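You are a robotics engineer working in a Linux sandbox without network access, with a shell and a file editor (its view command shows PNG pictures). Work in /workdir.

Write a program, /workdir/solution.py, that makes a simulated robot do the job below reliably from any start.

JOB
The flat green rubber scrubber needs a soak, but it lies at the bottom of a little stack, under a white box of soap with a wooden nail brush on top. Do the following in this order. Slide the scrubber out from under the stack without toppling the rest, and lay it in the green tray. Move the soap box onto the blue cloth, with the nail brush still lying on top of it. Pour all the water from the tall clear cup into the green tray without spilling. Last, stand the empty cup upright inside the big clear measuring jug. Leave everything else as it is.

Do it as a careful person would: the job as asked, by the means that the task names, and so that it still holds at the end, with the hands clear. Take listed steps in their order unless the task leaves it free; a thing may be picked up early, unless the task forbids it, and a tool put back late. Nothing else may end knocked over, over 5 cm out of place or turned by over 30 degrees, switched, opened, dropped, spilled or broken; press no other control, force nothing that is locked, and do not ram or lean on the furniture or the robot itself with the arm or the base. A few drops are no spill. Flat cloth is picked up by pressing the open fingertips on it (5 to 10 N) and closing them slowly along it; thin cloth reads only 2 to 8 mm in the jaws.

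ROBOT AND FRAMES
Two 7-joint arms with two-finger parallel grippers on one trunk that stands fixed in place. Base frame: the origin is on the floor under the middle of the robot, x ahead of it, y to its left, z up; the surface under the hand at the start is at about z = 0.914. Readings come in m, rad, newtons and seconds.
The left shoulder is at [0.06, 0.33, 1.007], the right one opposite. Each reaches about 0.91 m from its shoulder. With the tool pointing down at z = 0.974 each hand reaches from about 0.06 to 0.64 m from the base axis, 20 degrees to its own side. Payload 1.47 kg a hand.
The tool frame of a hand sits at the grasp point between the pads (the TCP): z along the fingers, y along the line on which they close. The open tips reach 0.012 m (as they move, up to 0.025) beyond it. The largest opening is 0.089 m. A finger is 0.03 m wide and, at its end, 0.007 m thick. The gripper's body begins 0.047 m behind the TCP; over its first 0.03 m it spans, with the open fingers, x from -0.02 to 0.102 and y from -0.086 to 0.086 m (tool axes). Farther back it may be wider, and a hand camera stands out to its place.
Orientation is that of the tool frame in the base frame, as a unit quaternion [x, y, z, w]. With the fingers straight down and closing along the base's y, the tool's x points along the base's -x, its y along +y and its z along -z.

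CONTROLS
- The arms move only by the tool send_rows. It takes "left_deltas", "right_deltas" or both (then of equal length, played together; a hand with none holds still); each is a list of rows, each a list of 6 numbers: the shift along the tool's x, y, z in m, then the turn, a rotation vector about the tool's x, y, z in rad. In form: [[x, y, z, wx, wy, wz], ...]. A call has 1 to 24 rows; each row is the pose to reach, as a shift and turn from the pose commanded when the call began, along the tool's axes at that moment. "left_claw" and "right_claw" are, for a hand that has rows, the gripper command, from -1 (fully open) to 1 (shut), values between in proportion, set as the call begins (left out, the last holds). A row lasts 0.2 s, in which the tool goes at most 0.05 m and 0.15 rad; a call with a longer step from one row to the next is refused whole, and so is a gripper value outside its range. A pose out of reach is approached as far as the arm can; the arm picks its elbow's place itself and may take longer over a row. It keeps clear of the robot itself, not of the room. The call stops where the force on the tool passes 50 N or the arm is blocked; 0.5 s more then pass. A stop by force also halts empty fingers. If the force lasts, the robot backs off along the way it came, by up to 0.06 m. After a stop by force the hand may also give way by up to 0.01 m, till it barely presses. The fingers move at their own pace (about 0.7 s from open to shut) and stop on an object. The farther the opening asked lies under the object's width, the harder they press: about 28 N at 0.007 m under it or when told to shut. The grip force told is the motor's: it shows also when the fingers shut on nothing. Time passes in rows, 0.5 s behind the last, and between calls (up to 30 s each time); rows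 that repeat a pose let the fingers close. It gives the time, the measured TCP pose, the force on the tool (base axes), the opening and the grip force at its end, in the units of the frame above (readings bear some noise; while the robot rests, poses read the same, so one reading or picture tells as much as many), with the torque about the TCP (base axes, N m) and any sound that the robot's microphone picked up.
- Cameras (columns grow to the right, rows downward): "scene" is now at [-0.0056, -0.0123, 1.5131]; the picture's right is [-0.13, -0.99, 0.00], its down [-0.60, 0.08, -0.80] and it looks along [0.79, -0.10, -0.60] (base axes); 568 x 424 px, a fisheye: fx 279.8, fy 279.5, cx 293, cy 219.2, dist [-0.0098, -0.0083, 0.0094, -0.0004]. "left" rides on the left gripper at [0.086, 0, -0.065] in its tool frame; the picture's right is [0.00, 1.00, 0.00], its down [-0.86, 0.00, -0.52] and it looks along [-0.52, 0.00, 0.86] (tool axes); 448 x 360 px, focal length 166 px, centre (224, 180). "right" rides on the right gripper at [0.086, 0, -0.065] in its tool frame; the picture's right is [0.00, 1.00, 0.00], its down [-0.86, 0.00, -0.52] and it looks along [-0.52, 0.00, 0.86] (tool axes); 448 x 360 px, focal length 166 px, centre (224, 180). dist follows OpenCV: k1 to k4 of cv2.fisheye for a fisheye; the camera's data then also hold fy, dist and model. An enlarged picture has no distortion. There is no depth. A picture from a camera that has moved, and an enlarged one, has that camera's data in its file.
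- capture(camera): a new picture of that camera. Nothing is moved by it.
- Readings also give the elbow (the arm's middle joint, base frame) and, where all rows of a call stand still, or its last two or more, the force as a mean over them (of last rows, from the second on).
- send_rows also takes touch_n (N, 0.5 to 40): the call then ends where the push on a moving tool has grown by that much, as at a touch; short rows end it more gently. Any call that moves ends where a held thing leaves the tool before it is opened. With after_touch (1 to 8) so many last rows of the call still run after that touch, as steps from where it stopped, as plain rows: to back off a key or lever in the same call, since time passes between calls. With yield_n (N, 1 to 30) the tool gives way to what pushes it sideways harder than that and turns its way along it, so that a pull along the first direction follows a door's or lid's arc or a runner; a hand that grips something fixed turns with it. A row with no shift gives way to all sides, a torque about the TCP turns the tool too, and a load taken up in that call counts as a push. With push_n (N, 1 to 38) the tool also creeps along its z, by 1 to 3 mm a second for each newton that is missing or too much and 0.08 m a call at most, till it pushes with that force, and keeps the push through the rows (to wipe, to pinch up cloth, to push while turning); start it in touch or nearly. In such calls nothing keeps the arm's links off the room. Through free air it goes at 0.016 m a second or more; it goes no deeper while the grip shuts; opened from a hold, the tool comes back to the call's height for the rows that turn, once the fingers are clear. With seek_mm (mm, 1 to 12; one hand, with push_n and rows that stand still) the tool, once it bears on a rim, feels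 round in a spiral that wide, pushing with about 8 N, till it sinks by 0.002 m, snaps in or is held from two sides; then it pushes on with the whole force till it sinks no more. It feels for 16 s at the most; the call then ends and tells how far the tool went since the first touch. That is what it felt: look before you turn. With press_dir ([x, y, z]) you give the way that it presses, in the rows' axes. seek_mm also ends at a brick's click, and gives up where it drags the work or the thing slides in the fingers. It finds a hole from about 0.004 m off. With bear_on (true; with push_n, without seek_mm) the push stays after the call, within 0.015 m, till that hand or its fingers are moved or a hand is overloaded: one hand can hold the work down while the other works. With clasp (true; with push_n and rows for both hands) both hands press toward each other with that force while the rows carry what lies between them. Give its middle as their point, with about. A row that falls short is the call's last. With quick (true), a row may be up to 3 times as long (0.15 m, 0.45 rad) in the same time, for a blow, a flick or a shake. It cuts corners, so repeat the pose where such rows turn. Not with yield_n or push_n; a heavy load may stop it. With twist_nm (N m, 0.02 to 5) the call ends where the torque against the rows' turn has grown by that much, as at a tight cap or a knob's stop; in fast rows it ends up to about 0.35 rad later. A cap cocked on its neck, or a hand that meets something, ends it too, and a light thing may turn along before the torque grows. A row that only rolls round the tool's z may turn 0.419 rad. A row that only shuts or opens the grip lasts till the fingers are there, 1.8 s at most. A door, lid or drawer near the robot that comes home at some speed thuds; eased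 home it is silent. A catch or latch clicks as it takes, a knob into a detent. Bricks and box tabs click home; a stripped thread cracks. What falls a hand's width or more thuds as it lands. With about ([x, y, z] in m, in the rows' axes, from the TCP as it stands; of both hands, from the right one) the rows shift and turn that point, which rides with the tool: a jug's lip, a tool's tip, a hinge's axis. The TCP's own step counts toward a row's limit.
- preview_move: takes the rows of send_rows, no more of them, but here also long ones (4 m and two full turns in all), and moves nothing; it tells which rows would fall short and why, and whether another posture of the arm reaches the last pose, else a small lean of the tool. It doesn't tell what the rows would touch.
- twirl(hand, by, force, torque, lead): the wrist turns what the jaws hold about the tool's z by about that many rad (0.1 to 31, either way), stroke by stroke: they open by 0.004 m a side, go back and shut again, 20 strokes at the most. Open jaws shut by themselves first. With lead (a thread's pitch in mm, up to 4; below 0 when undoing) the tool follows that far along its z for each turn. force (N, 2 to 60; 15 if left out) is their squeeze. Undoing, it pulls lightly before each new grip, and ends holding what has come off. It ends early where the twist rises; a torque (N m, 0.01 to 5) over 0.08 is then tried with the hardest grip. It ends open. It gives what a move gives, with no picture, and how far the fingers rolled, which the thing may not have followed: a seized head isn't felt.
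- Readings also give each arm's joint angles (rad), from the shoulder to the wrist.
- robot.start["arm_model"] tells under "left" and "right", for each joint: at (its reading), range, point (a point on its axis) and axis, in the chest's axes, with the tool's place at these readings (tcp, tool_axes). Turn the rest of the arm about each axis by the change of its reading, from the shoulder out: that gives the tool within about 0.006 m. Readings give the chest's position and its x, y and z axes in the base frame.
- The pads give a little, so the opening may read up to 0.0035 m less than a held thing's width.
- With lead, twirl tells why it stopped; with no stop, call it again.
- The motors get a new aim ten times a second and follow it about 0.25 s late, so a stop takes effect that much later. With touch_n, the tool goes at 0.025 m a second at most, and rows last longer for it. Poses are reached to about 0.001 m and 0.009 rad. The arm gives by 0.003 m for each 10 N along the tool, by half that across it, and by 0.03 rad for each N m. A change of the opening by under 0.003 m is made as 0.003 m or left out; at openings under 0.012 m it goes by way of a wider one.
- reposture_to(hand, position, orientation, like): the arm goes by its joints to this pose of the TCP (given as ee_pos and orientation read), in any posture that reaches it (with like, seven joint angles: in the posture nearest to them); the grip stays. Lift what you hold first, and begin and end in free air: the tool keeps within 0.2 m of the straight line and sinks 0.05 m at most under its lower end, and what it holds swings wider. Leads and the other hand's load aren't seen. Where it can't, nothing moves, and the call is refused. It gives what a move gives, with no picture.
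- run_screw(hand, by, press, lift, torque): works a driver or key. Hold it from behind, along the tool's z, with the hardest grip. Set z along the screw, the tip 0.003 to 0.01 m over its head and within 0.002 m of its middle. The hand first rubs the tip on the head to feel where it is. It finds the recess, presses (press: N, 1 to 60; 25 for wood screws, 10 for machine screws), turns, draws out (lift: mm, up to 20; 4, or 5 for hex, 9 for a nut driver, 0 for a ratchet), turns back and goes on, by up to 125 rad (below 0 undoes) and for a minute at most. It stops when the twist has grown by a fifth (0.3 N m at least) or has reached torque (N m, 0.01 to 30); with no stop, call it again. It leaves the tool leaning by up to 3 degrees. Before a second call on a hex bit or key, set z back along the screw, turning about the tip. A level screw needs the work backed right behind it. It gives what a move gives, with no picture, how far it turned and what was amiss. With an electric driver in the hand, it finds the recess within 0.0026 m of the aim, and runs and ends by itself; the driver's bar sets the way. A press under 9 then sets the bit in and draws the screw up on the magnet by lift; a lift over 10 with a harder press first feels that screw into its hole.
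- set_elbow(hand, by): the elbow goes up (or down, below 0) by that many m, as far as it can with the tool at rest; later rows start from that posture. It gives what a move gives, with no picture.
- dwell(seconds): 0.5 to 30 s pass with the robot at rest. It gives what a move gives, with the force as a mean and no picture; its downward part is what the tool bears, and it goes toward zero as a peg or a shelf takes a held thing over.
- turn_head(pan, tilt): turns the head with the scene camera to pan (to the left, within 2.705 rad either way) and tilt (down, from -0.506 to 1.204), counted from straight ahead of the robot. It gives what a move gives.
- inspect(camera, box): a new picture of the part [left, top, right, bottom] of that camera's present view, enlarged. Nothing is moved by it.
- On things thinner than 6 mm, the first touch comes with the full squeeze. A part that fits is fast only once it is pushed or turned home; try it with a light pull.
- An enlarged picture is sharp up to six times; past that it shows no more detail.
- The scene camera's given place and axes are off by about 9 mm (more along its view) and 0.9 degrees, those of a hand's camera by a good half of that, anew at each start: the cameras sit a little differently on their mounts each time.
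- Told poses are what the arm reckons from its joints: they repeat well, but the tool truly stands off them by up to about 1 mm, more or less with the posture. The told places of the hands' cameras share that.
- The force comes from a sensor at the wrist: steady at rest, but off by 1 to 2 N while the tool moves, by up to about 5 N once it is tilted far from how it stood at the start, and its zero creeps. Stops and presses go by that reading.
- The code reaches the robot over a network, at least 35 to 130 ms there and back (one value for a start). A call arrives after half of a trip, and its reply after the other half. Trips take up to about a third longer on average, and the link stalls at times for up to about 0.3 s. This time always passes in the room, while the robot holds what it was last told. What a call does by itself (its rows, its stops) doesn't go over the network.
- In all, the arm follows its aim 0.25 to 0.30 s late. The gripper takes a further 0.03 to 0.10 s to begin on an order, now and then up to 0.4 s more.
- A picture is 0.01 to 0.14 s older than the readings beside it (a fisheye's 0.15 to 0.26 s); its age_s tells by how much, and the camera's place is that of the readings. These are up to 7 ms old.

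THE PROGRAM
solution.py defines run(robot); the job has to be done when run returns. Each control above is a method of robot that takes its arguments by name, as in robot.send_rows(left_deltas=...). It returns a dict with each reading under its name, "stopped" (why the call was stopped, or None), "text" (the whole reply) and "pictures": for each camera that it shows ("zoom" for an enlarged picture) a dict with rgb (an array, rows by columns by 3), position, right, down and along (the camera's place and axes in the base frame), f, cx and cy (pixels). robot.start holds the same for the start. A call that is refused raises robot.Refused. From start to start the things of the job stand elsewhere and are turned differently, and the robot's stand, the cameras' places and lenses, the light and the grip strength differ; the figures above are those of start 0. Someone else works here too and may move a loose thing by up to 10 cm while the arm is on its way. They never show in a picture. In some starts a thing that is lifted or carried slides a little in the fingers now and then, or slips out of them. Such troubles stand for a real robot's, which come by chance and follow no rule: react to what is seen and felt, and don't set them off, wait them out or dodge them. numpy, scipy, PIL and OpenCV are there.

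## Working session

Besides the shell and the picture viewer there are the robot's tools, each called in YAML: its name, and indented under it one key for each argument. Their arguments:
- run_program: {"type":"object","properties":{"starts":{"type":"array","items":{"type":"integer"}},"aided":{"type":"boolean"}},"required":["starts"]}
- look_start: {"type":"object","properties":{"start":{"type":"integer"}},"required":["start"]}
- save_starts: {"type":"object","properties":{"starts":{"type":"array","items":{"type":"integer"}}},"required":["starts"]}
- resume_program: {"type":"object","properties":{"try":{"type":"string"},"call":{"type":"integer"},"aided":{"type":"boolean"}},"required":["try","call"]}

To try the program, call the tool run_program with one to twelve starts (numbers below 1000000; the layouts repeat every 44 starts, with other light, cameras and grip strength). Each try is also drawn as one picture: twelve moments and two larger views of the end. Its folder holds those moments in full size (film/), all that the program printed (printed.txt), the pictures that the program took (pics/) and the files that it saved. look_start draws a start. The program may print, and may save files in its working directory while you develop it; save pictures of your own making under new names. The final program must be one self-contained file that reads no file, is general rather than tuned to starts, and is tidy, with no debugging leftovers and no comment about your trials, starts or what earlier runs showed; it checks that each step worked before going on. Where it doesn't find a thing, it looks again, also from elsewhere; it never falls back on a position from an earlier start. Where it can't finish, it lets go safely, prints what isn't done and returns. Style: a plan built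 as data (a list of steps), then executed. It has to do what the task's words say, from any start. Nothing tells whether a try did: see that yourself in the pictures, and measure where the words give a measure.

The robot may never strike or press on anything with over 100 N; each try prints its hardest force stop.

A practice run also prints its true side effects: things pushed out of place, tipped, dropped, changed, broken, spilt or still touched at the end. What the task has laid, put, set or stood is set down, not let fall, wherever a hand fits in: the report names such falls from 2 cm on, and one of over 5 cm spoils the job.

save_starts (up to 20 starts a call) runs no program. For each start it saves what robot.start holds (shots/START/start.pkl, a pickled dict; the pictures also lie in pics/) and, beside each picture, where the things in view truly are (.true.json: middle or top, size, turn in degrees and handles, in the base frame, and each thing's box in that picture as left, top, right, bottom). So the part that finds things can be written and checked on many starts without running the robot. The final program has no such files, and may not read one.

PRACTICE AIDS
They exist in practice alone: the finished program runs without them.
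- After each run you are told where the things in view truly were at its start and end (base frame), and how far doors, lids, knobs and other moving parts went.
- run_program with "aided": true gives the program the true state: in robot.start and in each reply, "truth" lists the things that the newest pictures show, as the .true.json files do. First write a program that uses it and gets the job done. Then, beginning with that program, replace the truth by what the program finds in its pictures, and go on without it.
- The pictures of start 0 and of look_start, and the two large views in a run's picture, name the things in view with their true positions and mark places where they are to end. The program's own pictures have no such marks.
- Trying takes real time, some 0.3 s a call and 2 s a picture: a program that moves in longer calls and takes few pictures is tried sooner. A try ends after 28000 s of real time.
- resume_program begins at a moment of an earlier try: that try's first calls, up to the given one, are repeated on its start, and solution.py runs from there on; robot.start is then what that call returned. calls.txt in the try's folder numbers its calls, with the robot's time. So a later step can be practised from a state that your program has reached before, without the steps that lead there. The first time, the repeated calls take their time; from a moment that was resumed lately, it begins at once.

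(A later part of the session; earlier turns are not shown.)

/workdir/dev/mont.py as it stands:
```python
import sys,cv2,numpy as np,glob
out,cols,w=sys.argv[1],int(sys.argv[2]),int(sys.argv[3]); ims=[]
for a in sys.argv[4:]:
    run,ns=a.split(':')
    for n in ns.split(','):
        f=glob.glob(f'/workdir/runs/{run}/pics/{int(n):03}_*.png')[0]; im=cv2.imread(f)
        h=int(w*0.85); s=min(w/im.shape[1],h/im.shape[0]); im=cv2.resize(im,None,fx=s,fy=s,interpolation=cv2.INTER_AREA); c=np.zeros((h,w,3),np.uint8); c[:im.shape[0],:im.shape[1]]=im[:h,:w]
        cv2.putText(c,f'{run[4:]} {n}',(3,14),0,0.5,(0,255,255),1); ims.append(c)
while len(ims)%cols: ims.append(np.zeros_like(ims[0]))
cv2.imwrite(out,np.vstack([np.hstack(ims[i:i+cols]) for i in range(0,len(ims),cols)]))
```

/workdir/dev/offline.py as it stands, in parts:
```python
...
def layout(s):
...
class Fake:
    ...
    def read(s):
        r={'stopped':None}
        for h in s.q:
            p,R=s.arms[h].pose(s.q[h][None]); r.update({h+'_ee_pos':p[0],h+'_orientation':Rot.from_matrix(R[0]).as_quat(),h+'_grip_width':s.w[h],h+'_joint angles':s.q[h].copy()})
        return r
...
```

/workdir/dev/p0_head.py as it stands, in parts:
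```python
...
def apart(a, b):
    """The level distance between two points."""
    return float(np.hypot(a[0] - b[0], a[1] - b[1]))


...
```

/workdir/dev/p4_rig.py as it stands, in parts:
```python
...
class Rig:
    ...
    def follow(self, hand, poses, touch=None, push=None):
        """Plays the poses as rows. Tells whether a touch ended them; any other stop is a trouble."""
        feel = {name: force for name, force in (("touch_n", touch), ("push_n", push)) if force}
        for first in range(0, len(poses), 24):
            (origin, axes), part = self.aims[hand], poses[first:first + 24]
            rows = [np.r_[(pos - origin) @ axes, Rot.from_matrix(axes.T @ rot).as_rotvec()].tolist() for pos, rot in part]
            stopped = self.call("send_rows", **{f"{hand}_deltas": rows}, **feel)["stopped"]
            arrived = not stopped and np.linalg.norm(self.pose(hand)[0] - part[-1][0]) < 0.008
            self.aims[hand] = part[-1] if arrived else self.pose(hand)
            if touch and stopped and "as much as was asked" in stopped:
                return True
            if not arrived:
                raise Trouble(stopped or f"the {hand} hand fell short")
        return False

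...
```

View /tmp/m.png

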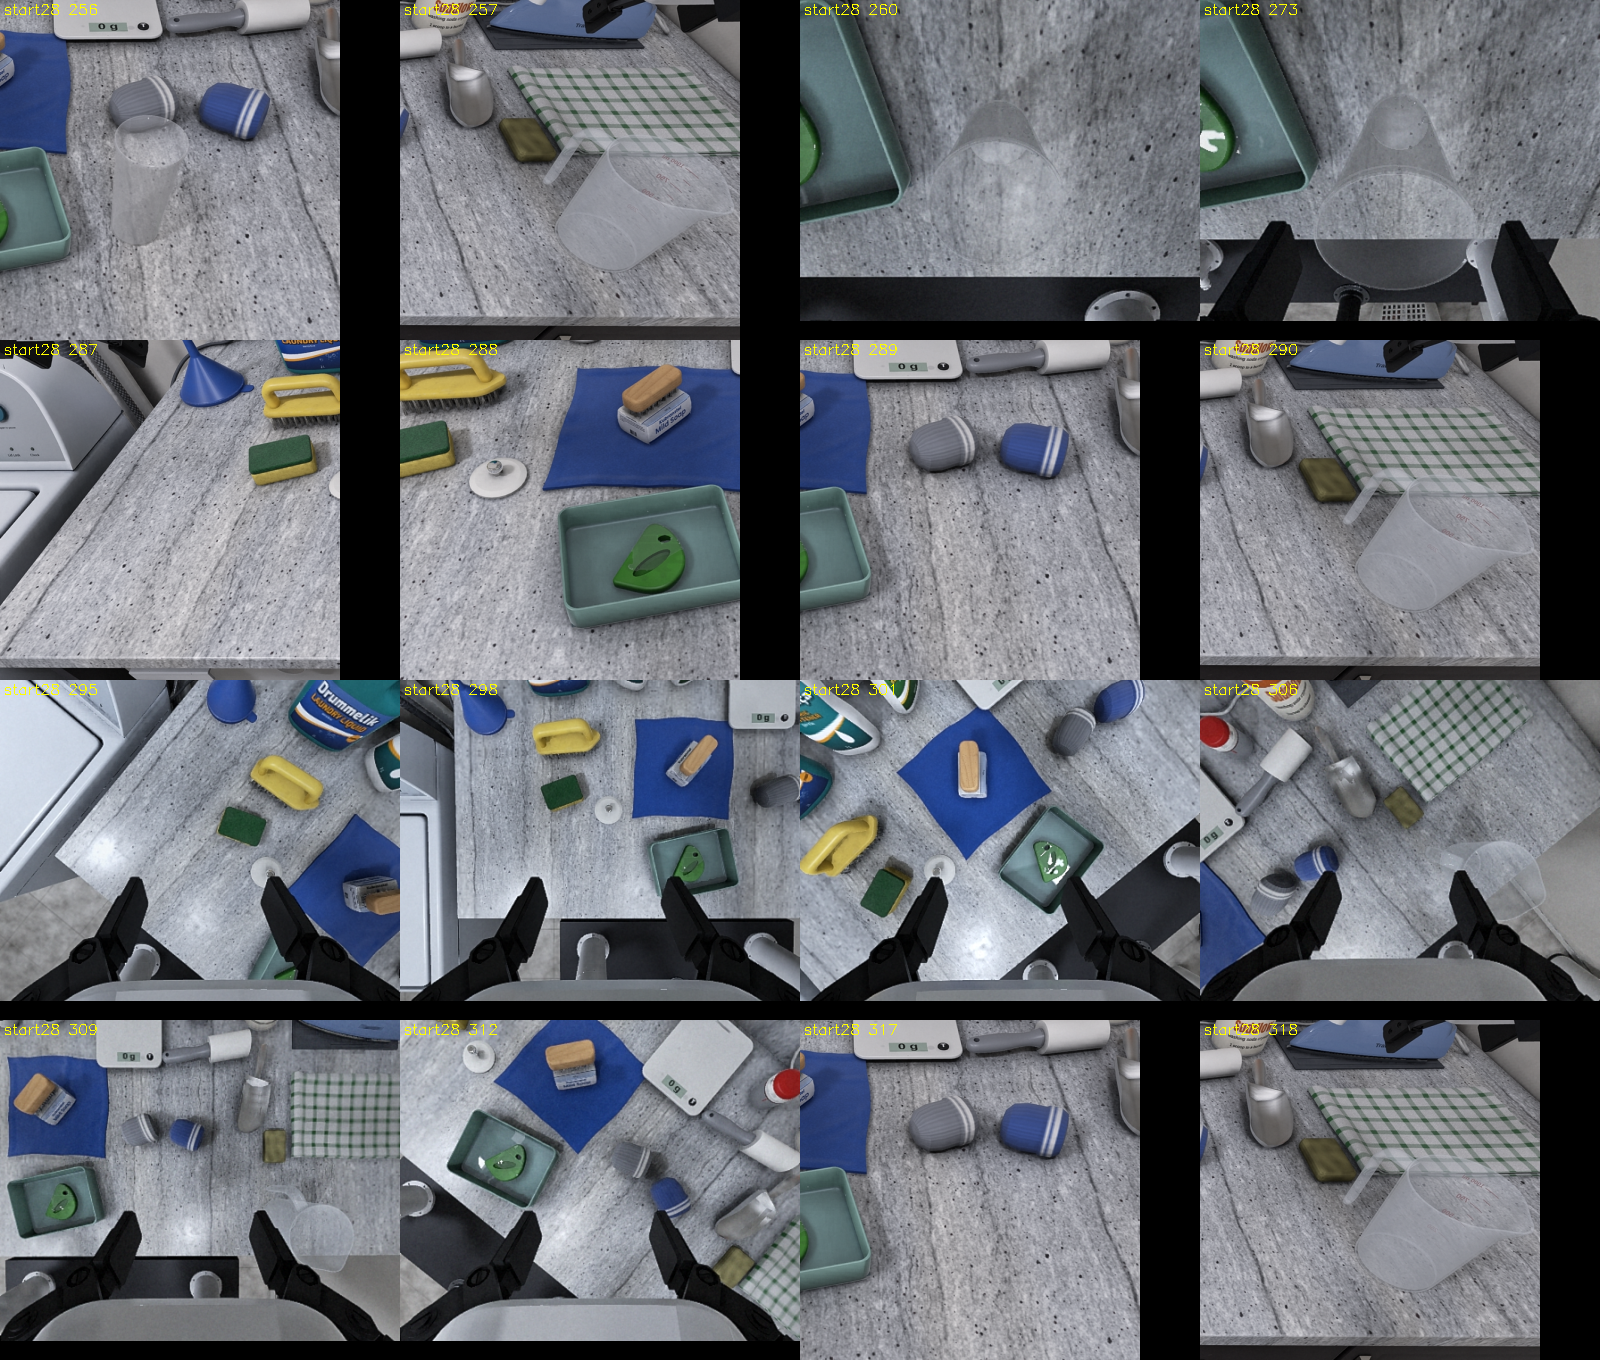

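```bash
cd /workdir && python3 -c "
import cv2,numpy as np
a=cv2.imread('runs/037_start28/film/11_1042s.png'); b=cv2.imread('runs/037_start28/film/00_0s.png'); print(a.shape)
a=cv2.resize(a,None,fx=2.4,fy=2.4,interpolation=cv2.INTER_CUBIC)
a=(255*(a/255.)**0.6).astype(np.uint8)
cv2.imwrite('/tmp/m.png',a)"
```

```text
(400, 640, 3)
```

View /tmp/m.png

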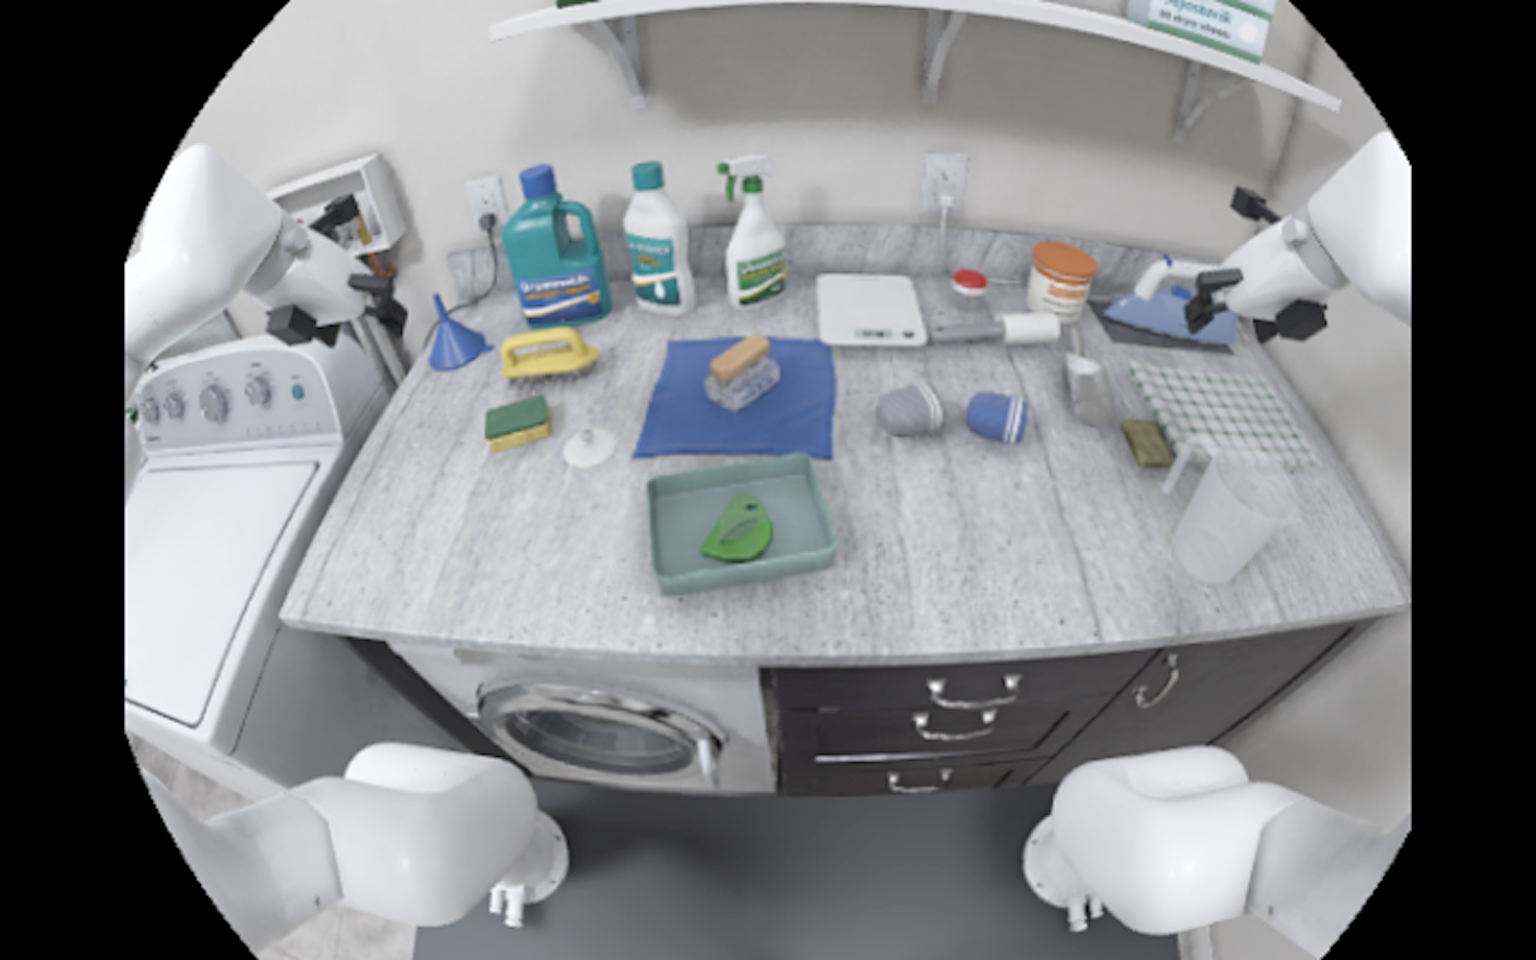

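save_starts:
  starts: [20,21,22,23,24,25,26,27,28,29,30,31,32,33,34,35]

```text
shots/20: start.pkl, pics/000_scene.true.json, pics/000_right.true.json, pics/000_left.true.json
shots/21: start.pkl, pics/000_scene.true.json, pics/000_right.true.json, pics/000_left.true.json
shots/22: start.pkl, pics/000_scene.true.json, pics/000_right.true.json, pics/000_left.true.json
shots/23: start.pkl, pics/000_scene.true.json, pics/000_right.true.json, pics/000_left.true.json
shots/24: start.pkl, pics/000_scene.true.json, pics/000_right.true.json, pics/000_left.true.json
shots/25: start.pkl, pics/000_scene.true.json, pics/000_right.true.json, pics/000_left.true.json
shots/26: start.pkl, pics/000_scene.true.json, pics/000_right.true.json, pics/000_left.true.json
shots/27: start.pkl, pics/000_scene.true.json, pics/000_right.true.json, pics/000_left.true.json
shots/28: start.pkl, pics/000_scene.true.json, pics/000_right.true.json, pics/000_left.true.json
shots/29: start.pkl, pics/000_scene.true.json, pics/000_right.true.json, pics/000_left.true.json
shots/30: start.pkl, pics/000_scene.true.json, pics/000_right.true.json, pics/000_left.true.json
shots/31: start.pkl, pics/000_scene.true.json, pics/000_right.true.json, pics/000_left.true.json
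shots/32: start.pkl, pics/000_scene.true.json, pics/000_right.true.json, pics/000_left.true.json
shots/33: start.pkl, pics/000_scene.true.json, pics/000_right.true.json, pics/000_left.true.json
shots/34: start.pkl, pics/000_scene.true.json, pics/000_right.true.json, pics/000_left.true.json
shots/35: start.pkl, pics/000_scene.true.json, pics/000_right.true.json, pics/000_left.true.json
```

```bash
cd /workdir && nproc && cat dev/off.sh && ls runs/037_start35/pics/*.png | awk -F/ '{print $4}' | tr '\n' ' ' | sed 's/_zoom.png//g' | cut -c1-2500; echo; awk '{print $1,$2,$4}' runs/037_start35/calls.txt | sed -n 195,400p | tr '\n' ';' | sed 's/send_rows/r/g;s/inspect/I/g;s/dwell/d/g'
```

```text
2
#!/bin/bash
cd /workdir; (python3 dev/offline.py 0 1 2 3 4 8 > tmp/o1.txt 2>&1 &  python3 dev/offline.py 9 13 14 16 17 18 > tmp/o2.txt 2>&1; wait)
cat tmp/o1.txt tmp/o2.txt | grep -E "==|FAIL|Not done|Trace|Error|$1" | sed -E "s/^(== start [0-9]+).*('box': [^]]*\]).*/\1 \2/; s/Job.pick.<locals>.route_for//; s/(FAIL.* leg [0-9]).*/\1/" | cut -c1-${2:-130} | uniq
000_left.png 000_right.png 000_scene.png 003_scene.png 009_left.png 013_left.png 016_left.png 022_right.png 025_right.png 029_right.png 033 034 035 036 037 039 040 041 045 046 050 051 055 056 059 060 065 066 072 073 077 078 081 083 086 087 112 113 114 115 119 120 123 124 128 129 132 133 142 143 158 159 160 161 165 166 169 170 173 174 178 179 191 192 193 194 198 199 202 203 206 207 210 211 219 220 234 235 236 237 241 242 245 246 249 250 253 254 262 263 267 268 272 273 278 279 283 284 288 289 293 294 298 315 316 317 318 322 323 326 327 330 331 334 335 343 344 348 349 352 368 369 370 371 375 376 379 380 383 384 387 388 395 396 420 421 422 423 426_left.png 430_left.png 433_left.png 437_right.png 440_right.png 443_right.png 446 447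 448 449 453 454 457 458 461 462 465 466 475 476 490 491 492 493 494 495 496 497 498 499 

195 326.8 r;196 327.9 d;197 330.6 r;198 333.0 r;199 334.0 r;200 335.1 d;201 336.9 reposture_to;202 338.0 d;203 338.1 I;204 338.2 I;205 338.3 I;206 338.4 I;207 356.5 reposture_to;208 357.6 d;209 357.6 I;210 357.7 I;211 360.5 r;212 361.5 d;213 361.6 I;214 361.7 I;215 364.5 r;216 365.7 d;217 365.8 I;218 365.9 I;219 368.8 r;220 369.9 d;221 369.9 I;222 370.1 I;223 373.6 r;224 374.8 r;225 375.9 d;226 378.4 r;227 382.4 r;228 383.5 d;229 383.6 I;230 383.7 I;231 386.1 r;232 388.1 r;233 389.2 d;234 389.3 I;235 389.4 I;236 391.0 r;237 393.1 r;238 394.1 d;239 394.2 I;240 394.3 I;241 396.2 r;242 398.2 r;243 399.3 d;244 399.3 I;245 399.4 I;246 401.1 r;247 404.3 r;248 405.4 d;249 405.5 I;250 405.6 I;251 407.6 r;252 410.9 r;253 411.9 d;254 412.0 I;255 412.1 I;256 414.1 r;257 415.7 r;258 416.8 d;259 416.9 I;260 417.0 I;261 421.6 r;262 422.6 d;263 422.7 I;264 426.0 r;265 428.4 r;266 432.1 r;267 433.1 r;268 436.1 r;269 441.5 r;270 443.5 r;271 444.5 r;272 445.6 d;273 448.4 r;274 450.4 r;275 451.4 r;276 452.4 d;277 455.4 reposture_to;278 456.4 d;279 456.5 I;280 456.6 I;281 456.8 I;282 456.9 I;283 476.9 reposture_to;284 477.9 d;285 478.0 I;286 478.1 I;287 481.2 r;288 482.3 d;289 482.4 I;290 482.4 I;291 485.6 r;292 486.7 d;293 487.1 I;294 487.2 I;295 490.2 r;296 491.3 d;297 491.4 I;298 491.5 I;299 494.9 r;300 496.1 r;301 497.2 d;302 499.8 r;303 504.0 r;304 505.0 d;305 505.1 I;306 505.2 I;307 507.4 r;308 509.0 r;309 510.1 d;310 510.1 I;311 510.3 I;312 514.8 r;313 515.8 d;314 515.9 I;315 519.1 r;316 521.9 r;317 525.5 r;318 526.5 r;319 529.6 r;320 533.6 r;321 534.6 r;322 535.7 d;323 538.4 r;324 540.4 r;325 541.4 r;326 542.5 d;327 545.4 reposture_to;328 546.5 d;329 546.5 I;330 546.6 I;331 546.8 I;332 546.9 I;333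 570.1 reposture_to;334 571.2 d;335 571.3 I;336 571.4 I;337 574.4 r;338 575.6 d;339 575.7 I;340 575.8 I;341 578.8 r;342 579.8 d;343 579.9 I;344 580.0 I;345 583.0 r;346 584.1 d;347 584.1 I;348 584.3 I;349 587.6 r;350 588.9 r;351 589.9 d;352 592.6 r;353 596.8 r;354 597.9 d;355 598.0 I;356 598.1 I;357 600.5 d;358 605.9 r;359 610.7 r;360 615.3 d;361 619.8 r;362 620.9 d;363 622.4 d;364 623.7 r;365 629.1 r;366 630.1 r;367 633.2 r;368 638.6 r;369 641.6 r;370 642.6 r;371 643.7 d;372 646.4 r;373 648.4 r;374 649.4 r;375 650.5 d;376 653.7 reposture_to;377 654.8 d;378 654.9 I;379 655.1 I;380 655.2 I;381 655.3 I;382 662.2 r;383 663.3 d;384 663.4 capture;385 666.0 r;386 667.1 d;387 667.2 capture;388 669.9 r;389 670.9 d;390 671.0 capture;391 674.1 r;392 676.7 r;393 677.8 d;394 677.8 capture;395 680.5 r;396 681.6 d;397 681.6 capture;398 684.3 r;399 685.4 d;400 685.4 capture;
```

```bash
cd /workdir && python3 dev/mont.py /tmp/m.png 5 320 037_start35:234,235,262,263,267,268,272,273,278,279,283,284,293,294,298,343,344,348,349,352,395,396,420,421,422
```

```text
(no output)
```

View /tmp/m.png

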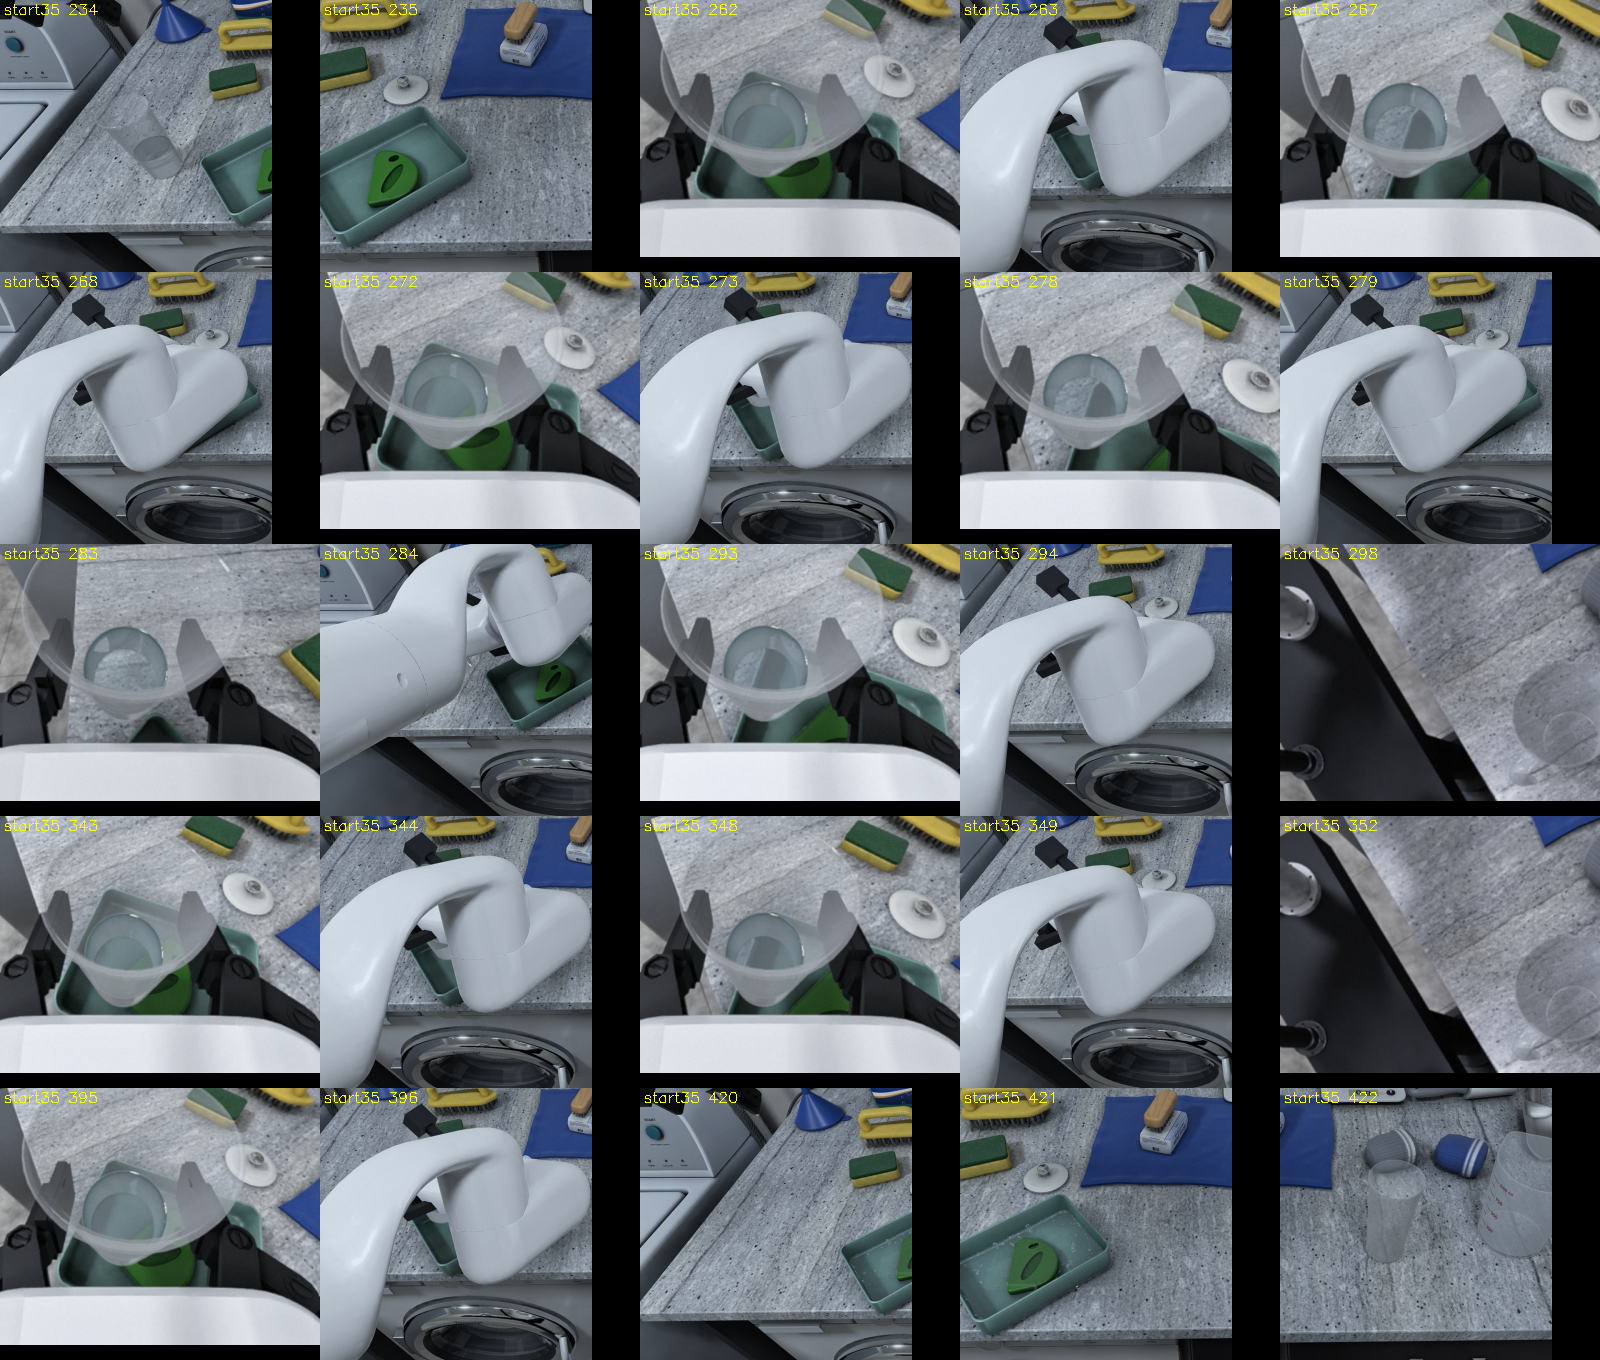

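```bash
cd /workdir && cat > dev/lay.py <<'PY'
import sys; sys.argv=sys.argv[:1]
exec(open('/workdir/dev/offline.py').read().split("if __name__")[0])
for s in [0,1,2,3,4,5]+list(range(8,36)):
    o,socks=layout(s)
    print(s,{k:np.round(v,3).tolist() for k,v in o.items() if k not in('scrubber','cloth')}, round(apart(o['jug'],o['scrubber']),3) if 'jug' in o and 'scrubber' in o else '')
PY
python3 dev/lay.py | sed "s/[{}',]//g"; time python3 dev/offline.py 30 | cut -c1-260
```

```text
0 tray: [0.452 0.092 79.0] box: [0.509 -0.155 0.0] cup: [0.511 0.435 0.0] jug: [0.486 -0.468 0.0] 0.319
1 tray: [0.414 0.1 -25.0] box: [0.509 -0.105 0.0] cup: [0.38 0.359 0.0] jug: [0.617 -0.775 0.0] 0.686
2 tray: [0.475 0.213 -6.0] box: [0.559 -0.105 0.0] cup: [0.443 0.484 0.0] jug: [0.479 -0.48 0.0] 0.388
3 tray: [0.505 0.084 -3.0] box: [0.509 -0.155 0.0] cup: [0.36 0.154 0.0] jug: [0.508 -0.372 0.0] 0.223
4 tray: [0.483 0.129 -32.0] box: [0.559 -0.155 0.0] cup: [0.486 0.367 0.0] jug: [0.562 -0.394 0.0] 0.245
5 tray: [0.44 0.121 -61.0] box: [0.509 -0.155 0.0] cup: [0.384 0.46 0.0] jug: [0.46 -0.453 0.0] 0.307
8 tray: [0.419 0.05 8.0] box: [0.509 -0.205 0.0] cup: [0.435 0.23 0.0] jug: [0.451 -0.471 0.0] 0.276
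9 tray: [0.495 0.073 3.0] box: [0.509 -0.205 0.0] cup: [0.45 0.249 0.0] jug: [0.384 -0.458 0.0] 0.284
10 tray: [0.5 0.117 -17.0] box: [0.559 -0.155 0.0] cup: [0.485 0.327 0.0] jug: [0.462 -0.442 0.0] 0.306
11 tray: [0.434 0.193 43.0] box: [0.509 -0.155 0.0] cup: [0.552 0.416 0.0] jug: [0.487 -0.484 0.0] 0.335
12 tray: [0.415 0.123 -55.0] box: [0.509 -0.155 0.0] cup: [0.439 0.382 0.0] jug: [0.434 -0.536 0.0] 0.393
13 tray: [0.393 0.178 -27.0] box: [0.459 -0.155 0.0] cup: [0.417 0.478 0.0] jug: [0.419 -0.375 0.0] 0.228
14 tray: [0.523 0.121 79.0] box: [0.559 -0.105 0.0] cup: [0.58 0.591 0.0] jug: [0.434 -0.497 0.0] 0.415
15 tray: [0.465 0.151 4.0] box: [0.509 -0.155 0.0] cup: [0.52 0.39 0.0] jug: [0.443 -0.533 0.0] 0.388
16 tray: [0.4 0.203 -10.0] box: [0.509 -0.105 0.0] cup: [0.402 0.537 0.0] jug: [0.404 -0.442 0.0] 0.356
17 tray: [0.443 0.099 -15.0] box: [0.509 -0.155 0.0] cup: [0.5 0.498 0.0] jug: [0.493 -0.381 0.0] 0.232
18 tray: [0.432 0.131 -3.0] box: [0.559 -0.155 0.0] cup: [0.46 0.506 0.0] jug: [0.551 -0.314 0.0] 0.165
19 tray: [0.42 0.1 -65.0] box: [0.509 -0.205 0.0] cup: [0.494 0.471 0.0] 
20 tray: [0.397 0.054 82.0] box: [0.509 -0.155 0.0] cup: [0.373 0.524 0.0] jug: [0.413 -0.374 0.0] 0.241
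21 tray: [0.415 0.179 -5.0] box: [0.509 -0.155 0.0] cup: [0.46 0.495 0.0] jug: [0.467 -0.402 0.0] 0.255
22 tray: [0.462 0.095 54.0] box: [0.559 -0.155 0.0] cup: [0.492 0.35 0.0] jug: [0.516 -0.547 0.0] 0.399
23 tray: [0.431 0.038 -76.0] box: [0.509 -0.155 0.0] cup: [0.435 0.458 0.0] jug: [0.426 -0.451 0.0] 0.311
24 tray: [0.461 -0.053 -84.0] box: [0.509 -0.205 0.0] cup: [0.513 0.326 0.0] jug: [0.402 -0.564 0.0] 0.378
25 tray: [0.422 0.081 -59.0] box: [0.509 -0.155 0.0] cup: [0.557 0.526 0.0] jug: [0.393 -0.439 0.0] 0.309
26 tray: [0.401 -0.034 -85.0] box: [0.509 -0.205 0.0] cup: [0.413 0.425 0.0] jug: [0.425 -0.527 0.0] 0.336
27 tray: [0.419 0.17 52.0] box: [0.509 -0.105 0.0] cup: [0.391 0.54 0.0] jug: [0.419 -0.283 0.0] 0.201
28 tray: [0.427 0.066 12.0] box: [0.459 -0.155 0.0] cup: [0.431 0.504 0.0] jug: [0.382 -0.526 0.0] 0.383
29 tray: [0.449 0.021 25.0] box: [0.509 -0.205 0.0] cup: [0.536 0.331 0.0] jug: [0.495 -0.43 0.0] 0.231
30 tray: [0.441 0.054 -66.0] box: [0.509 -0.205 0.0] cup: [0.468 0.237 0.0] jug: [0.447 -0.344 0.0] 0.154
31 tray: [0.46 0.069 55.0] box: [0.509 -0.155 0.0] cup: [0.378 0.374 0.0] jug: [0.436 -0.452 0.0] 0.31
32 tray: [0.426 0.08 -56.0] box: [0.509 -0.205 0.0] cup: [0.445 0.403 0.0] jug: [0.443 -0.399 0.0] 0.208
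33 tray: [0.445 0.075 -6.0] box: [0.509 -0.105 0.0] cup: [0.363 0.361 0.0] jug: [0.38 -0.448 0.0] 0.369
34 tray: [0.387 0.114 -34.0] box: [0.459 -0.155 0.0] cup: [0.485 0.393 0.0] jug: [0.473 -0.338 0.0] 0.19
35 tray: [0.426 0.26 39.0] box: [0.509 -0.155 0.0] cup: [0.436 0.461 0.0] jug: [0.49 -0.32 0.0] 0.171
== start 30 {'scrubber': [0.5, -0.2, 0.0], 'tray': [0.44, 0.05, -66.0], 'box': [0.51, -0.2, 0.0], 'cloth': [0.73, 0.03, 0.0], 'cup': [0.47, 0.24, 0.0], 'jug': [0.45, -0.34, 0.0]}
   left  pick     [[-1, 42], []] c=0.26 15/30 0.3s {'box': 0.011}
   FAIL right Job.pick.<locals>.route_for leg 2 {'range': '0.55/0.233', 'jug': '0.45/0.109', 'handle': '0.45/0.112'}
slide the scrubber out from under the stack: no clear way for the right hand
   left  pick     [[-1, 42], []] c=0.26 15/30 0.3s {'box': 0.011}
   FAIL right Job.pick.<locals>.route_for leg 2 {'range': '0.55/0.233', 'jug': '0.45/0.109', 'handle': '0.45/0.112'}
slide the scrubber out from under the stack: no clear way for the right hand
Not done: slide the scrubber out from under the stack; lay the scrubber in the tray; move the soap box with the brush onto the cloth; pour the water into the tray; stand the cup in the jug; see that the scrubber and the box have stayed in place
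real	0m3.136s
user	0m2.981s
sys	0m0.356s
```

```bash
cd /workdir && cat dev/log.py; echo ------; cat dev/replay.py; echo -----; cat dev/ev.sh; ls runs | tr '\n' ' ' | sed 's/_start/:/g'
```

```text
import pickle, time, json, traceback
_LOG = open("log.txt", "w", buffering=1)
_N = {"call": 0, "find": 0, "view": 0}
_NAMES = {'silicone scrubber': 'scrubber', 'soap box': 'soap', 'nail brush': 'box', 'peg tray': 'tray', 'face cloth': 'cloth', 'tall plastic cup': 'cup', 'jug': 'jug'}
_TRUTH = {}; _PREV = {}
def _log(*a): print(*a, file=_LOG)
def _r(v, n=3): return np.round(np.asarray(v, float), n).tolist()
_call = Rig.call
def _call2(self, control, **k):
    _N["call"] += 1
    r = _call(self, control, **k)
    for t in r.get("truth", []) or []:
        n = _NAMES.get(t["name"])
        if n and not (n == "tray" and "centre" not in t):
            v = np.array([*t.get("centre", t.get("top")), t.get("yaw", 0) + 90, t.get("tilt", 0)], float)
            held = n in [h.name.split()[-1] for h in _JOB.scene.holds.values()] or (n == "soap" and "box" in [h.name for h in _JOB.scene.holds.values()])
            if n in _TRUTH and np.abs(v - _TRUTH[n])[:3].max() > 0.004 and not held: _log(f"  ~~ truth {n} {_r(_TRUTH[n])} -> {_r(v)}")
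            _TRUTH[n] = v
            for hh, hold in _JOB.scene.holds.items():
                if {"box": "soap", "fallen cup": "cup"}.get(hold.name, hold.name) == n and control != "reposture_to":
                    p_, R_ = self.pose(hh); rel = (v[:3] - p_) @ R_
                    if not hasattr(hold, "rel"): hold.__dict__["rel"] = (_PREV.get(n, v)[:3] - _PREV.get(hh, self.pose(hh))[0]) @ _PREV.get(hh, self.pose(hh))[1]
                    if np.linalg.norm(rel - hold.rel) > 0.005: _log(f"  ~~ slid {n} by {_r((rel - hold.rel) @ R_.T)} tilt {v[4]} at z {v[2]} call {_N['call']}"); hold.__dict__["rel"] = rel
    _PREV.update(_TRUTH); _PREV.update({h: self.pose(h) for h in HANDS})
    if control not in ("inspect", "capture") and not (control == "dwell" and k["seconds"] == 0.5):
        hs = [h for h in HANDS if h + "_deltas" in k or k.get("hand") == h] or [h for h in _JOB.scene.holds]
        _log(f"{_N['call']} t={r.get('time')} {control}", *[f"{h} {len(k.get(h + '_deltas', []))}r at {_r(r[h + '_ee_pos'], 4)} F{r[h + '_force']} w={r[h + '_grip_width']} q={_r(r[h + '_joint angles'], 2)}" for h in hs], (r.get("stopped") or "")[:110], *[l for l in r.get("text", "").split("\n") if "sound" in l or "heard" in l])
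    return r
Rig.call = _call2
_look = Rig.look
def _look2(self, *a, **k):
    v = _look(self, *a, **k); _N["view"] += 1; v.number = _N["view"]
    pic = {**v.picture, "rgb": cv2.imencode(".png", np.asarray(v.picture["rgb"])[..., ::-1])[1]}
    pickle.dump({"camera": v.camera, "pic": pic, "mount": self.mounts[v.camera], "free": cv2.imencode(".png", (v.free * 255).astype(np.uint8))[1]}, open(f"v{v.number:03}.pkl", "wb"))
    return v
Rig.look = _look2
_Q = []
for _cls in (Prism, Vessel):
    def _wrap(f):
        def g(self, *a):
            r = f(self, *a); _Q.append(r); return r
        return g
    _cls.search = _wrap(_cls.search)
_find = Scene.find
def _find2(self, name, views, **kw):
    _Q.clear(); t0 = time.time(); th = self.things[name]; self.known()
    before = {n: (None if t.pose is None else t.pose.copy(), t.floor) for n, t in self.things.items()}
    ok = _find(self, name, views, **kw); T = _TRUTH.get(name.split()[-1])
    err = "" if T is None else f"err {_r((_Q[-1][0][:2] - T[:2]) * 1000, 1)} {wrap(_Q[-1][0][2] - T[3], th.look.period) if name in ('box', 'scrubber', 'tray') else 0:.1f}"
    _log(f"  find {name} v{[v.number for v in views]} {'ok' if ok else 'NOT FOUND'} {_r(_Q[-1][0])} q={[round(q[1], 2) for q in _Q]} {err} {time.time() - t0:.1f}s")
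    with open("finds.pkl", "ab") as f: pickle.dump({"name": name, "views": [v.number for v in views], "before": before, "held": [h.name for h in self.holds.values()], "truth": dict(_TRUTH), "got": list(_Q)}, f)
    return ok
Scene.find = _find2
_choose = Planner.choose
def _choose2(self, hand, route_for, options, bodies, swing=False, strict=True, limit=np.inf):
    t = time.time(); name = getattr(route_for, '__qualname__', None) or route_for.func.__qualname__
    try: key, q = _choose(self, hand, route_for, options, bodies, swing, strict, limit)
    except Trouble:
        least, keys, index = self.last; _log('  PLANFAIL', hand, name, 'leg', index, {k: f'{(v > 0).mean():.2f}/{v.max():.3f}' for k, v in least.items() if (v <= 0).any()}); raise
    least, keys, best, cost, n, qe = self.last
    wanted = {"reach": 0.0015, "range": 0.3, "stretch": 0.4, "pace": 0.25, 'room': .025, 'other arm': .03, **{k: b.wanted for k, b in bodies.items()}}
    _log(f'  plan {hand} {name.split(".")[1]} {json.dumps(key, default=lambda v: round(float(v), 2))} c={cost:.2f} {n}/{len(keys)} {time.time() - t:.1f}s', {k: round(float(v[best]), 3) for k, v in least.items() if v[best] < wanted[k] * .8}, 'qend', _r(qe, 2))
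    return key, q
Planner.choose = _choose2
_rim = Vessel.rim_strength
def _rim2(self, views, *a):
    _log("  rim", [(v.number, round(float(_rim(self, [v], *a)), 2)) for v in views]); return _rim(self, views, *a)
Vessel.rim_strength = _rim2
_cal = calibrate
def calibrate(views):
    r = _cal(views); _log("  calibrate", r[1], {k: _r(v, 4) for k, v in r[0].items()}); return r
_init = Job.__init__
def _init2(self, robot):
    global _JOB; _JOB = self
    if robot.start.get("time", 1) > 0:
        st = {**robot.start, **robot.dwell(seconds=0.5)}; st["pictures"] = {h: robot.capture(camera=h)["pictures"][h] for h in HANDS}; robot.start = st
    _init(self, robot)
Job.__init__ = _init2
_tinit = Trouble.__init__
def _tinit2(self, *a):
    _log("  !! TROUBLE", *a); _tinit(self, *a)
Trouble.__init__ = _tinit2
_carry_out = carry_out
def carry_out(job, step):
    _log("== STEP", step.name); r = _carry_out(job, step)
    if job.scene.front_edge and step is PLAN[0]:
        _log("  edge", job.scene.front_edge); cv2.imwrite("clutter.png", np.clip(job.scene.clutter.gaps * 2500, 0, 255).astype(np.uint8)[::-1, ::-1])
    return r
------
"""re-runs the saved finds of runs: replay.py [names=cup,jug] runs..."""
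import sys,pickle,time,os
exec(''.join(open(f'/workdir/dev/{p}.py').read()+'\n\n' for p in 'p0_head p1_camera p2_find p3_arm p4_rig p5_plan p6_scene p7_job'.split()))
def loadview(run,n):
    d=pickle.load(open(f'/workdir/runs/{run}/v{n:03}.pkl','rb'))
    v=View(d['camera'],{**d['pic'],'rgb':cv2.imdecode(d['pic']['rgb'],1)[...,::-1]},d['mount']); v.free=cv2.imdecode(d['free'],0).astype(np.float32)/255; v.number=n; return v
def finds(run):
    with open(f'/workdir/runs/{run}/finds.pkl','rb') as f:
        while True:
            try: yield pickle.load(f)
            except EOFError: return
def scene_of(d,run=None):
    s=Scene(None)
    if run:
        s.clutter=Clutter(cv2.imread(f'/workdir/runs/{run}/clutter.png',0)[::-1,::-1]/2500); s.front_edge=float([l for l in open(f'/workdir/runs/{run}/log.txt') if l.startswith('  edge')][0].split()[1])
    for n,(p,fl) in d['before'].items():
        if n in s.things: s.things[n].pose=None if p is None else p.copy(); s.things[n].floor=fl
    s.holds={i:type('H',(),{'name':n}) for i,n in enumerate(d['held'])}
    s.known=lambda:{n:t for n,t in s.things.items() if t.pose is not None}
    return s
Q=[]
for c in (Prism,Vessel):
    def w(f):
        def g(self,*a):
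            r=f(self,*a); Q.append(r); return r
        return g
    c.search=w(c.search)
if __name__=='__main__':
    names=os.environ.get('N','box,scrubber,tray,cloth,cup,jug').split(',')
    for run in sys.argv[1:]:
        for d in list(finds(run))[:int(os.environ.get('M',999))]:
            if d['name'] not in names: continue
            s=scene_of(d); Q.clear(); V=[loadview(run,n) for n in d['views']]; t=time.time(); ok=s.find(d['name'],V); T=d['truth'].get(d['name'])
            print(run,d['name'],d['views'],ok,[round(float(q[1]),2) for q in Q],None if T is None else (np.round((Q[-1][0][:2]-T[:2])*1000,1).tolist(),round(float(wrap(Q[-1][0][2]-T[3],s.things[d['name']].look.period)),1)),f'{time.time()-t:.1f}s')
-----
#!/bin/bash
# events of runs
for r in "$@"; do echo "--- $r"; grep -E "STEP|~~|TROUBLE|left the tool|$X" /workdir/runs/$r/log.txt | grep -v -E "TROUBLE (stopped|no clear)" | sed -E 's/ q=\[[^]]*, [^]]*, [^]]*\]//; s/ qend.*//; s/send_rows //; s/stopped in row/STOP/; s/: the held thing.*/ OUT/; s/np.float..//g; s/([0-9]\.[0-9]{4})[0-9]+/\1/g' | cut -c1-130 | awk '!/STEP/{if(h)print h; h=""; print} /STEP/{h=substr($0,1,24)}' | uniq | head -${N:-20}; done
002:0 003:0 004:0 005:0 006:0 007:0 008:0 009:0 009:1 009:13 009:14 009:16 009:17 009:18 009:2 009:3 009:4 009:8 009:9 010:0 011:0 011:14 011:3 012:14 013:0 013:13 013:14 013:2 013:4 013:8 014:13 014:14 014:16 014:18 014:4 014:9 015:16 016:18 017:16 018:18 019:16 020:16 021:10 021:11 021:12 021:14 021:15 021:16 021:18 021:5 022:10 023:15 024:17 024:19 024:44 024:46 024:47 024:48 024:53 024:54 024:55 024:59 025:59 026:20 026:21 026:22 026:23 026:24 026:25 027:22 028:22 030:103 030:49 030:56 030:63 030:66 030:91 030:98 030:99 031:45 032:49 033:49 034:49 035:49 036:49 037:26 037:27 037:28 037:29 037:30 037:31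 037:32 037:33 037:34 037:35 
```

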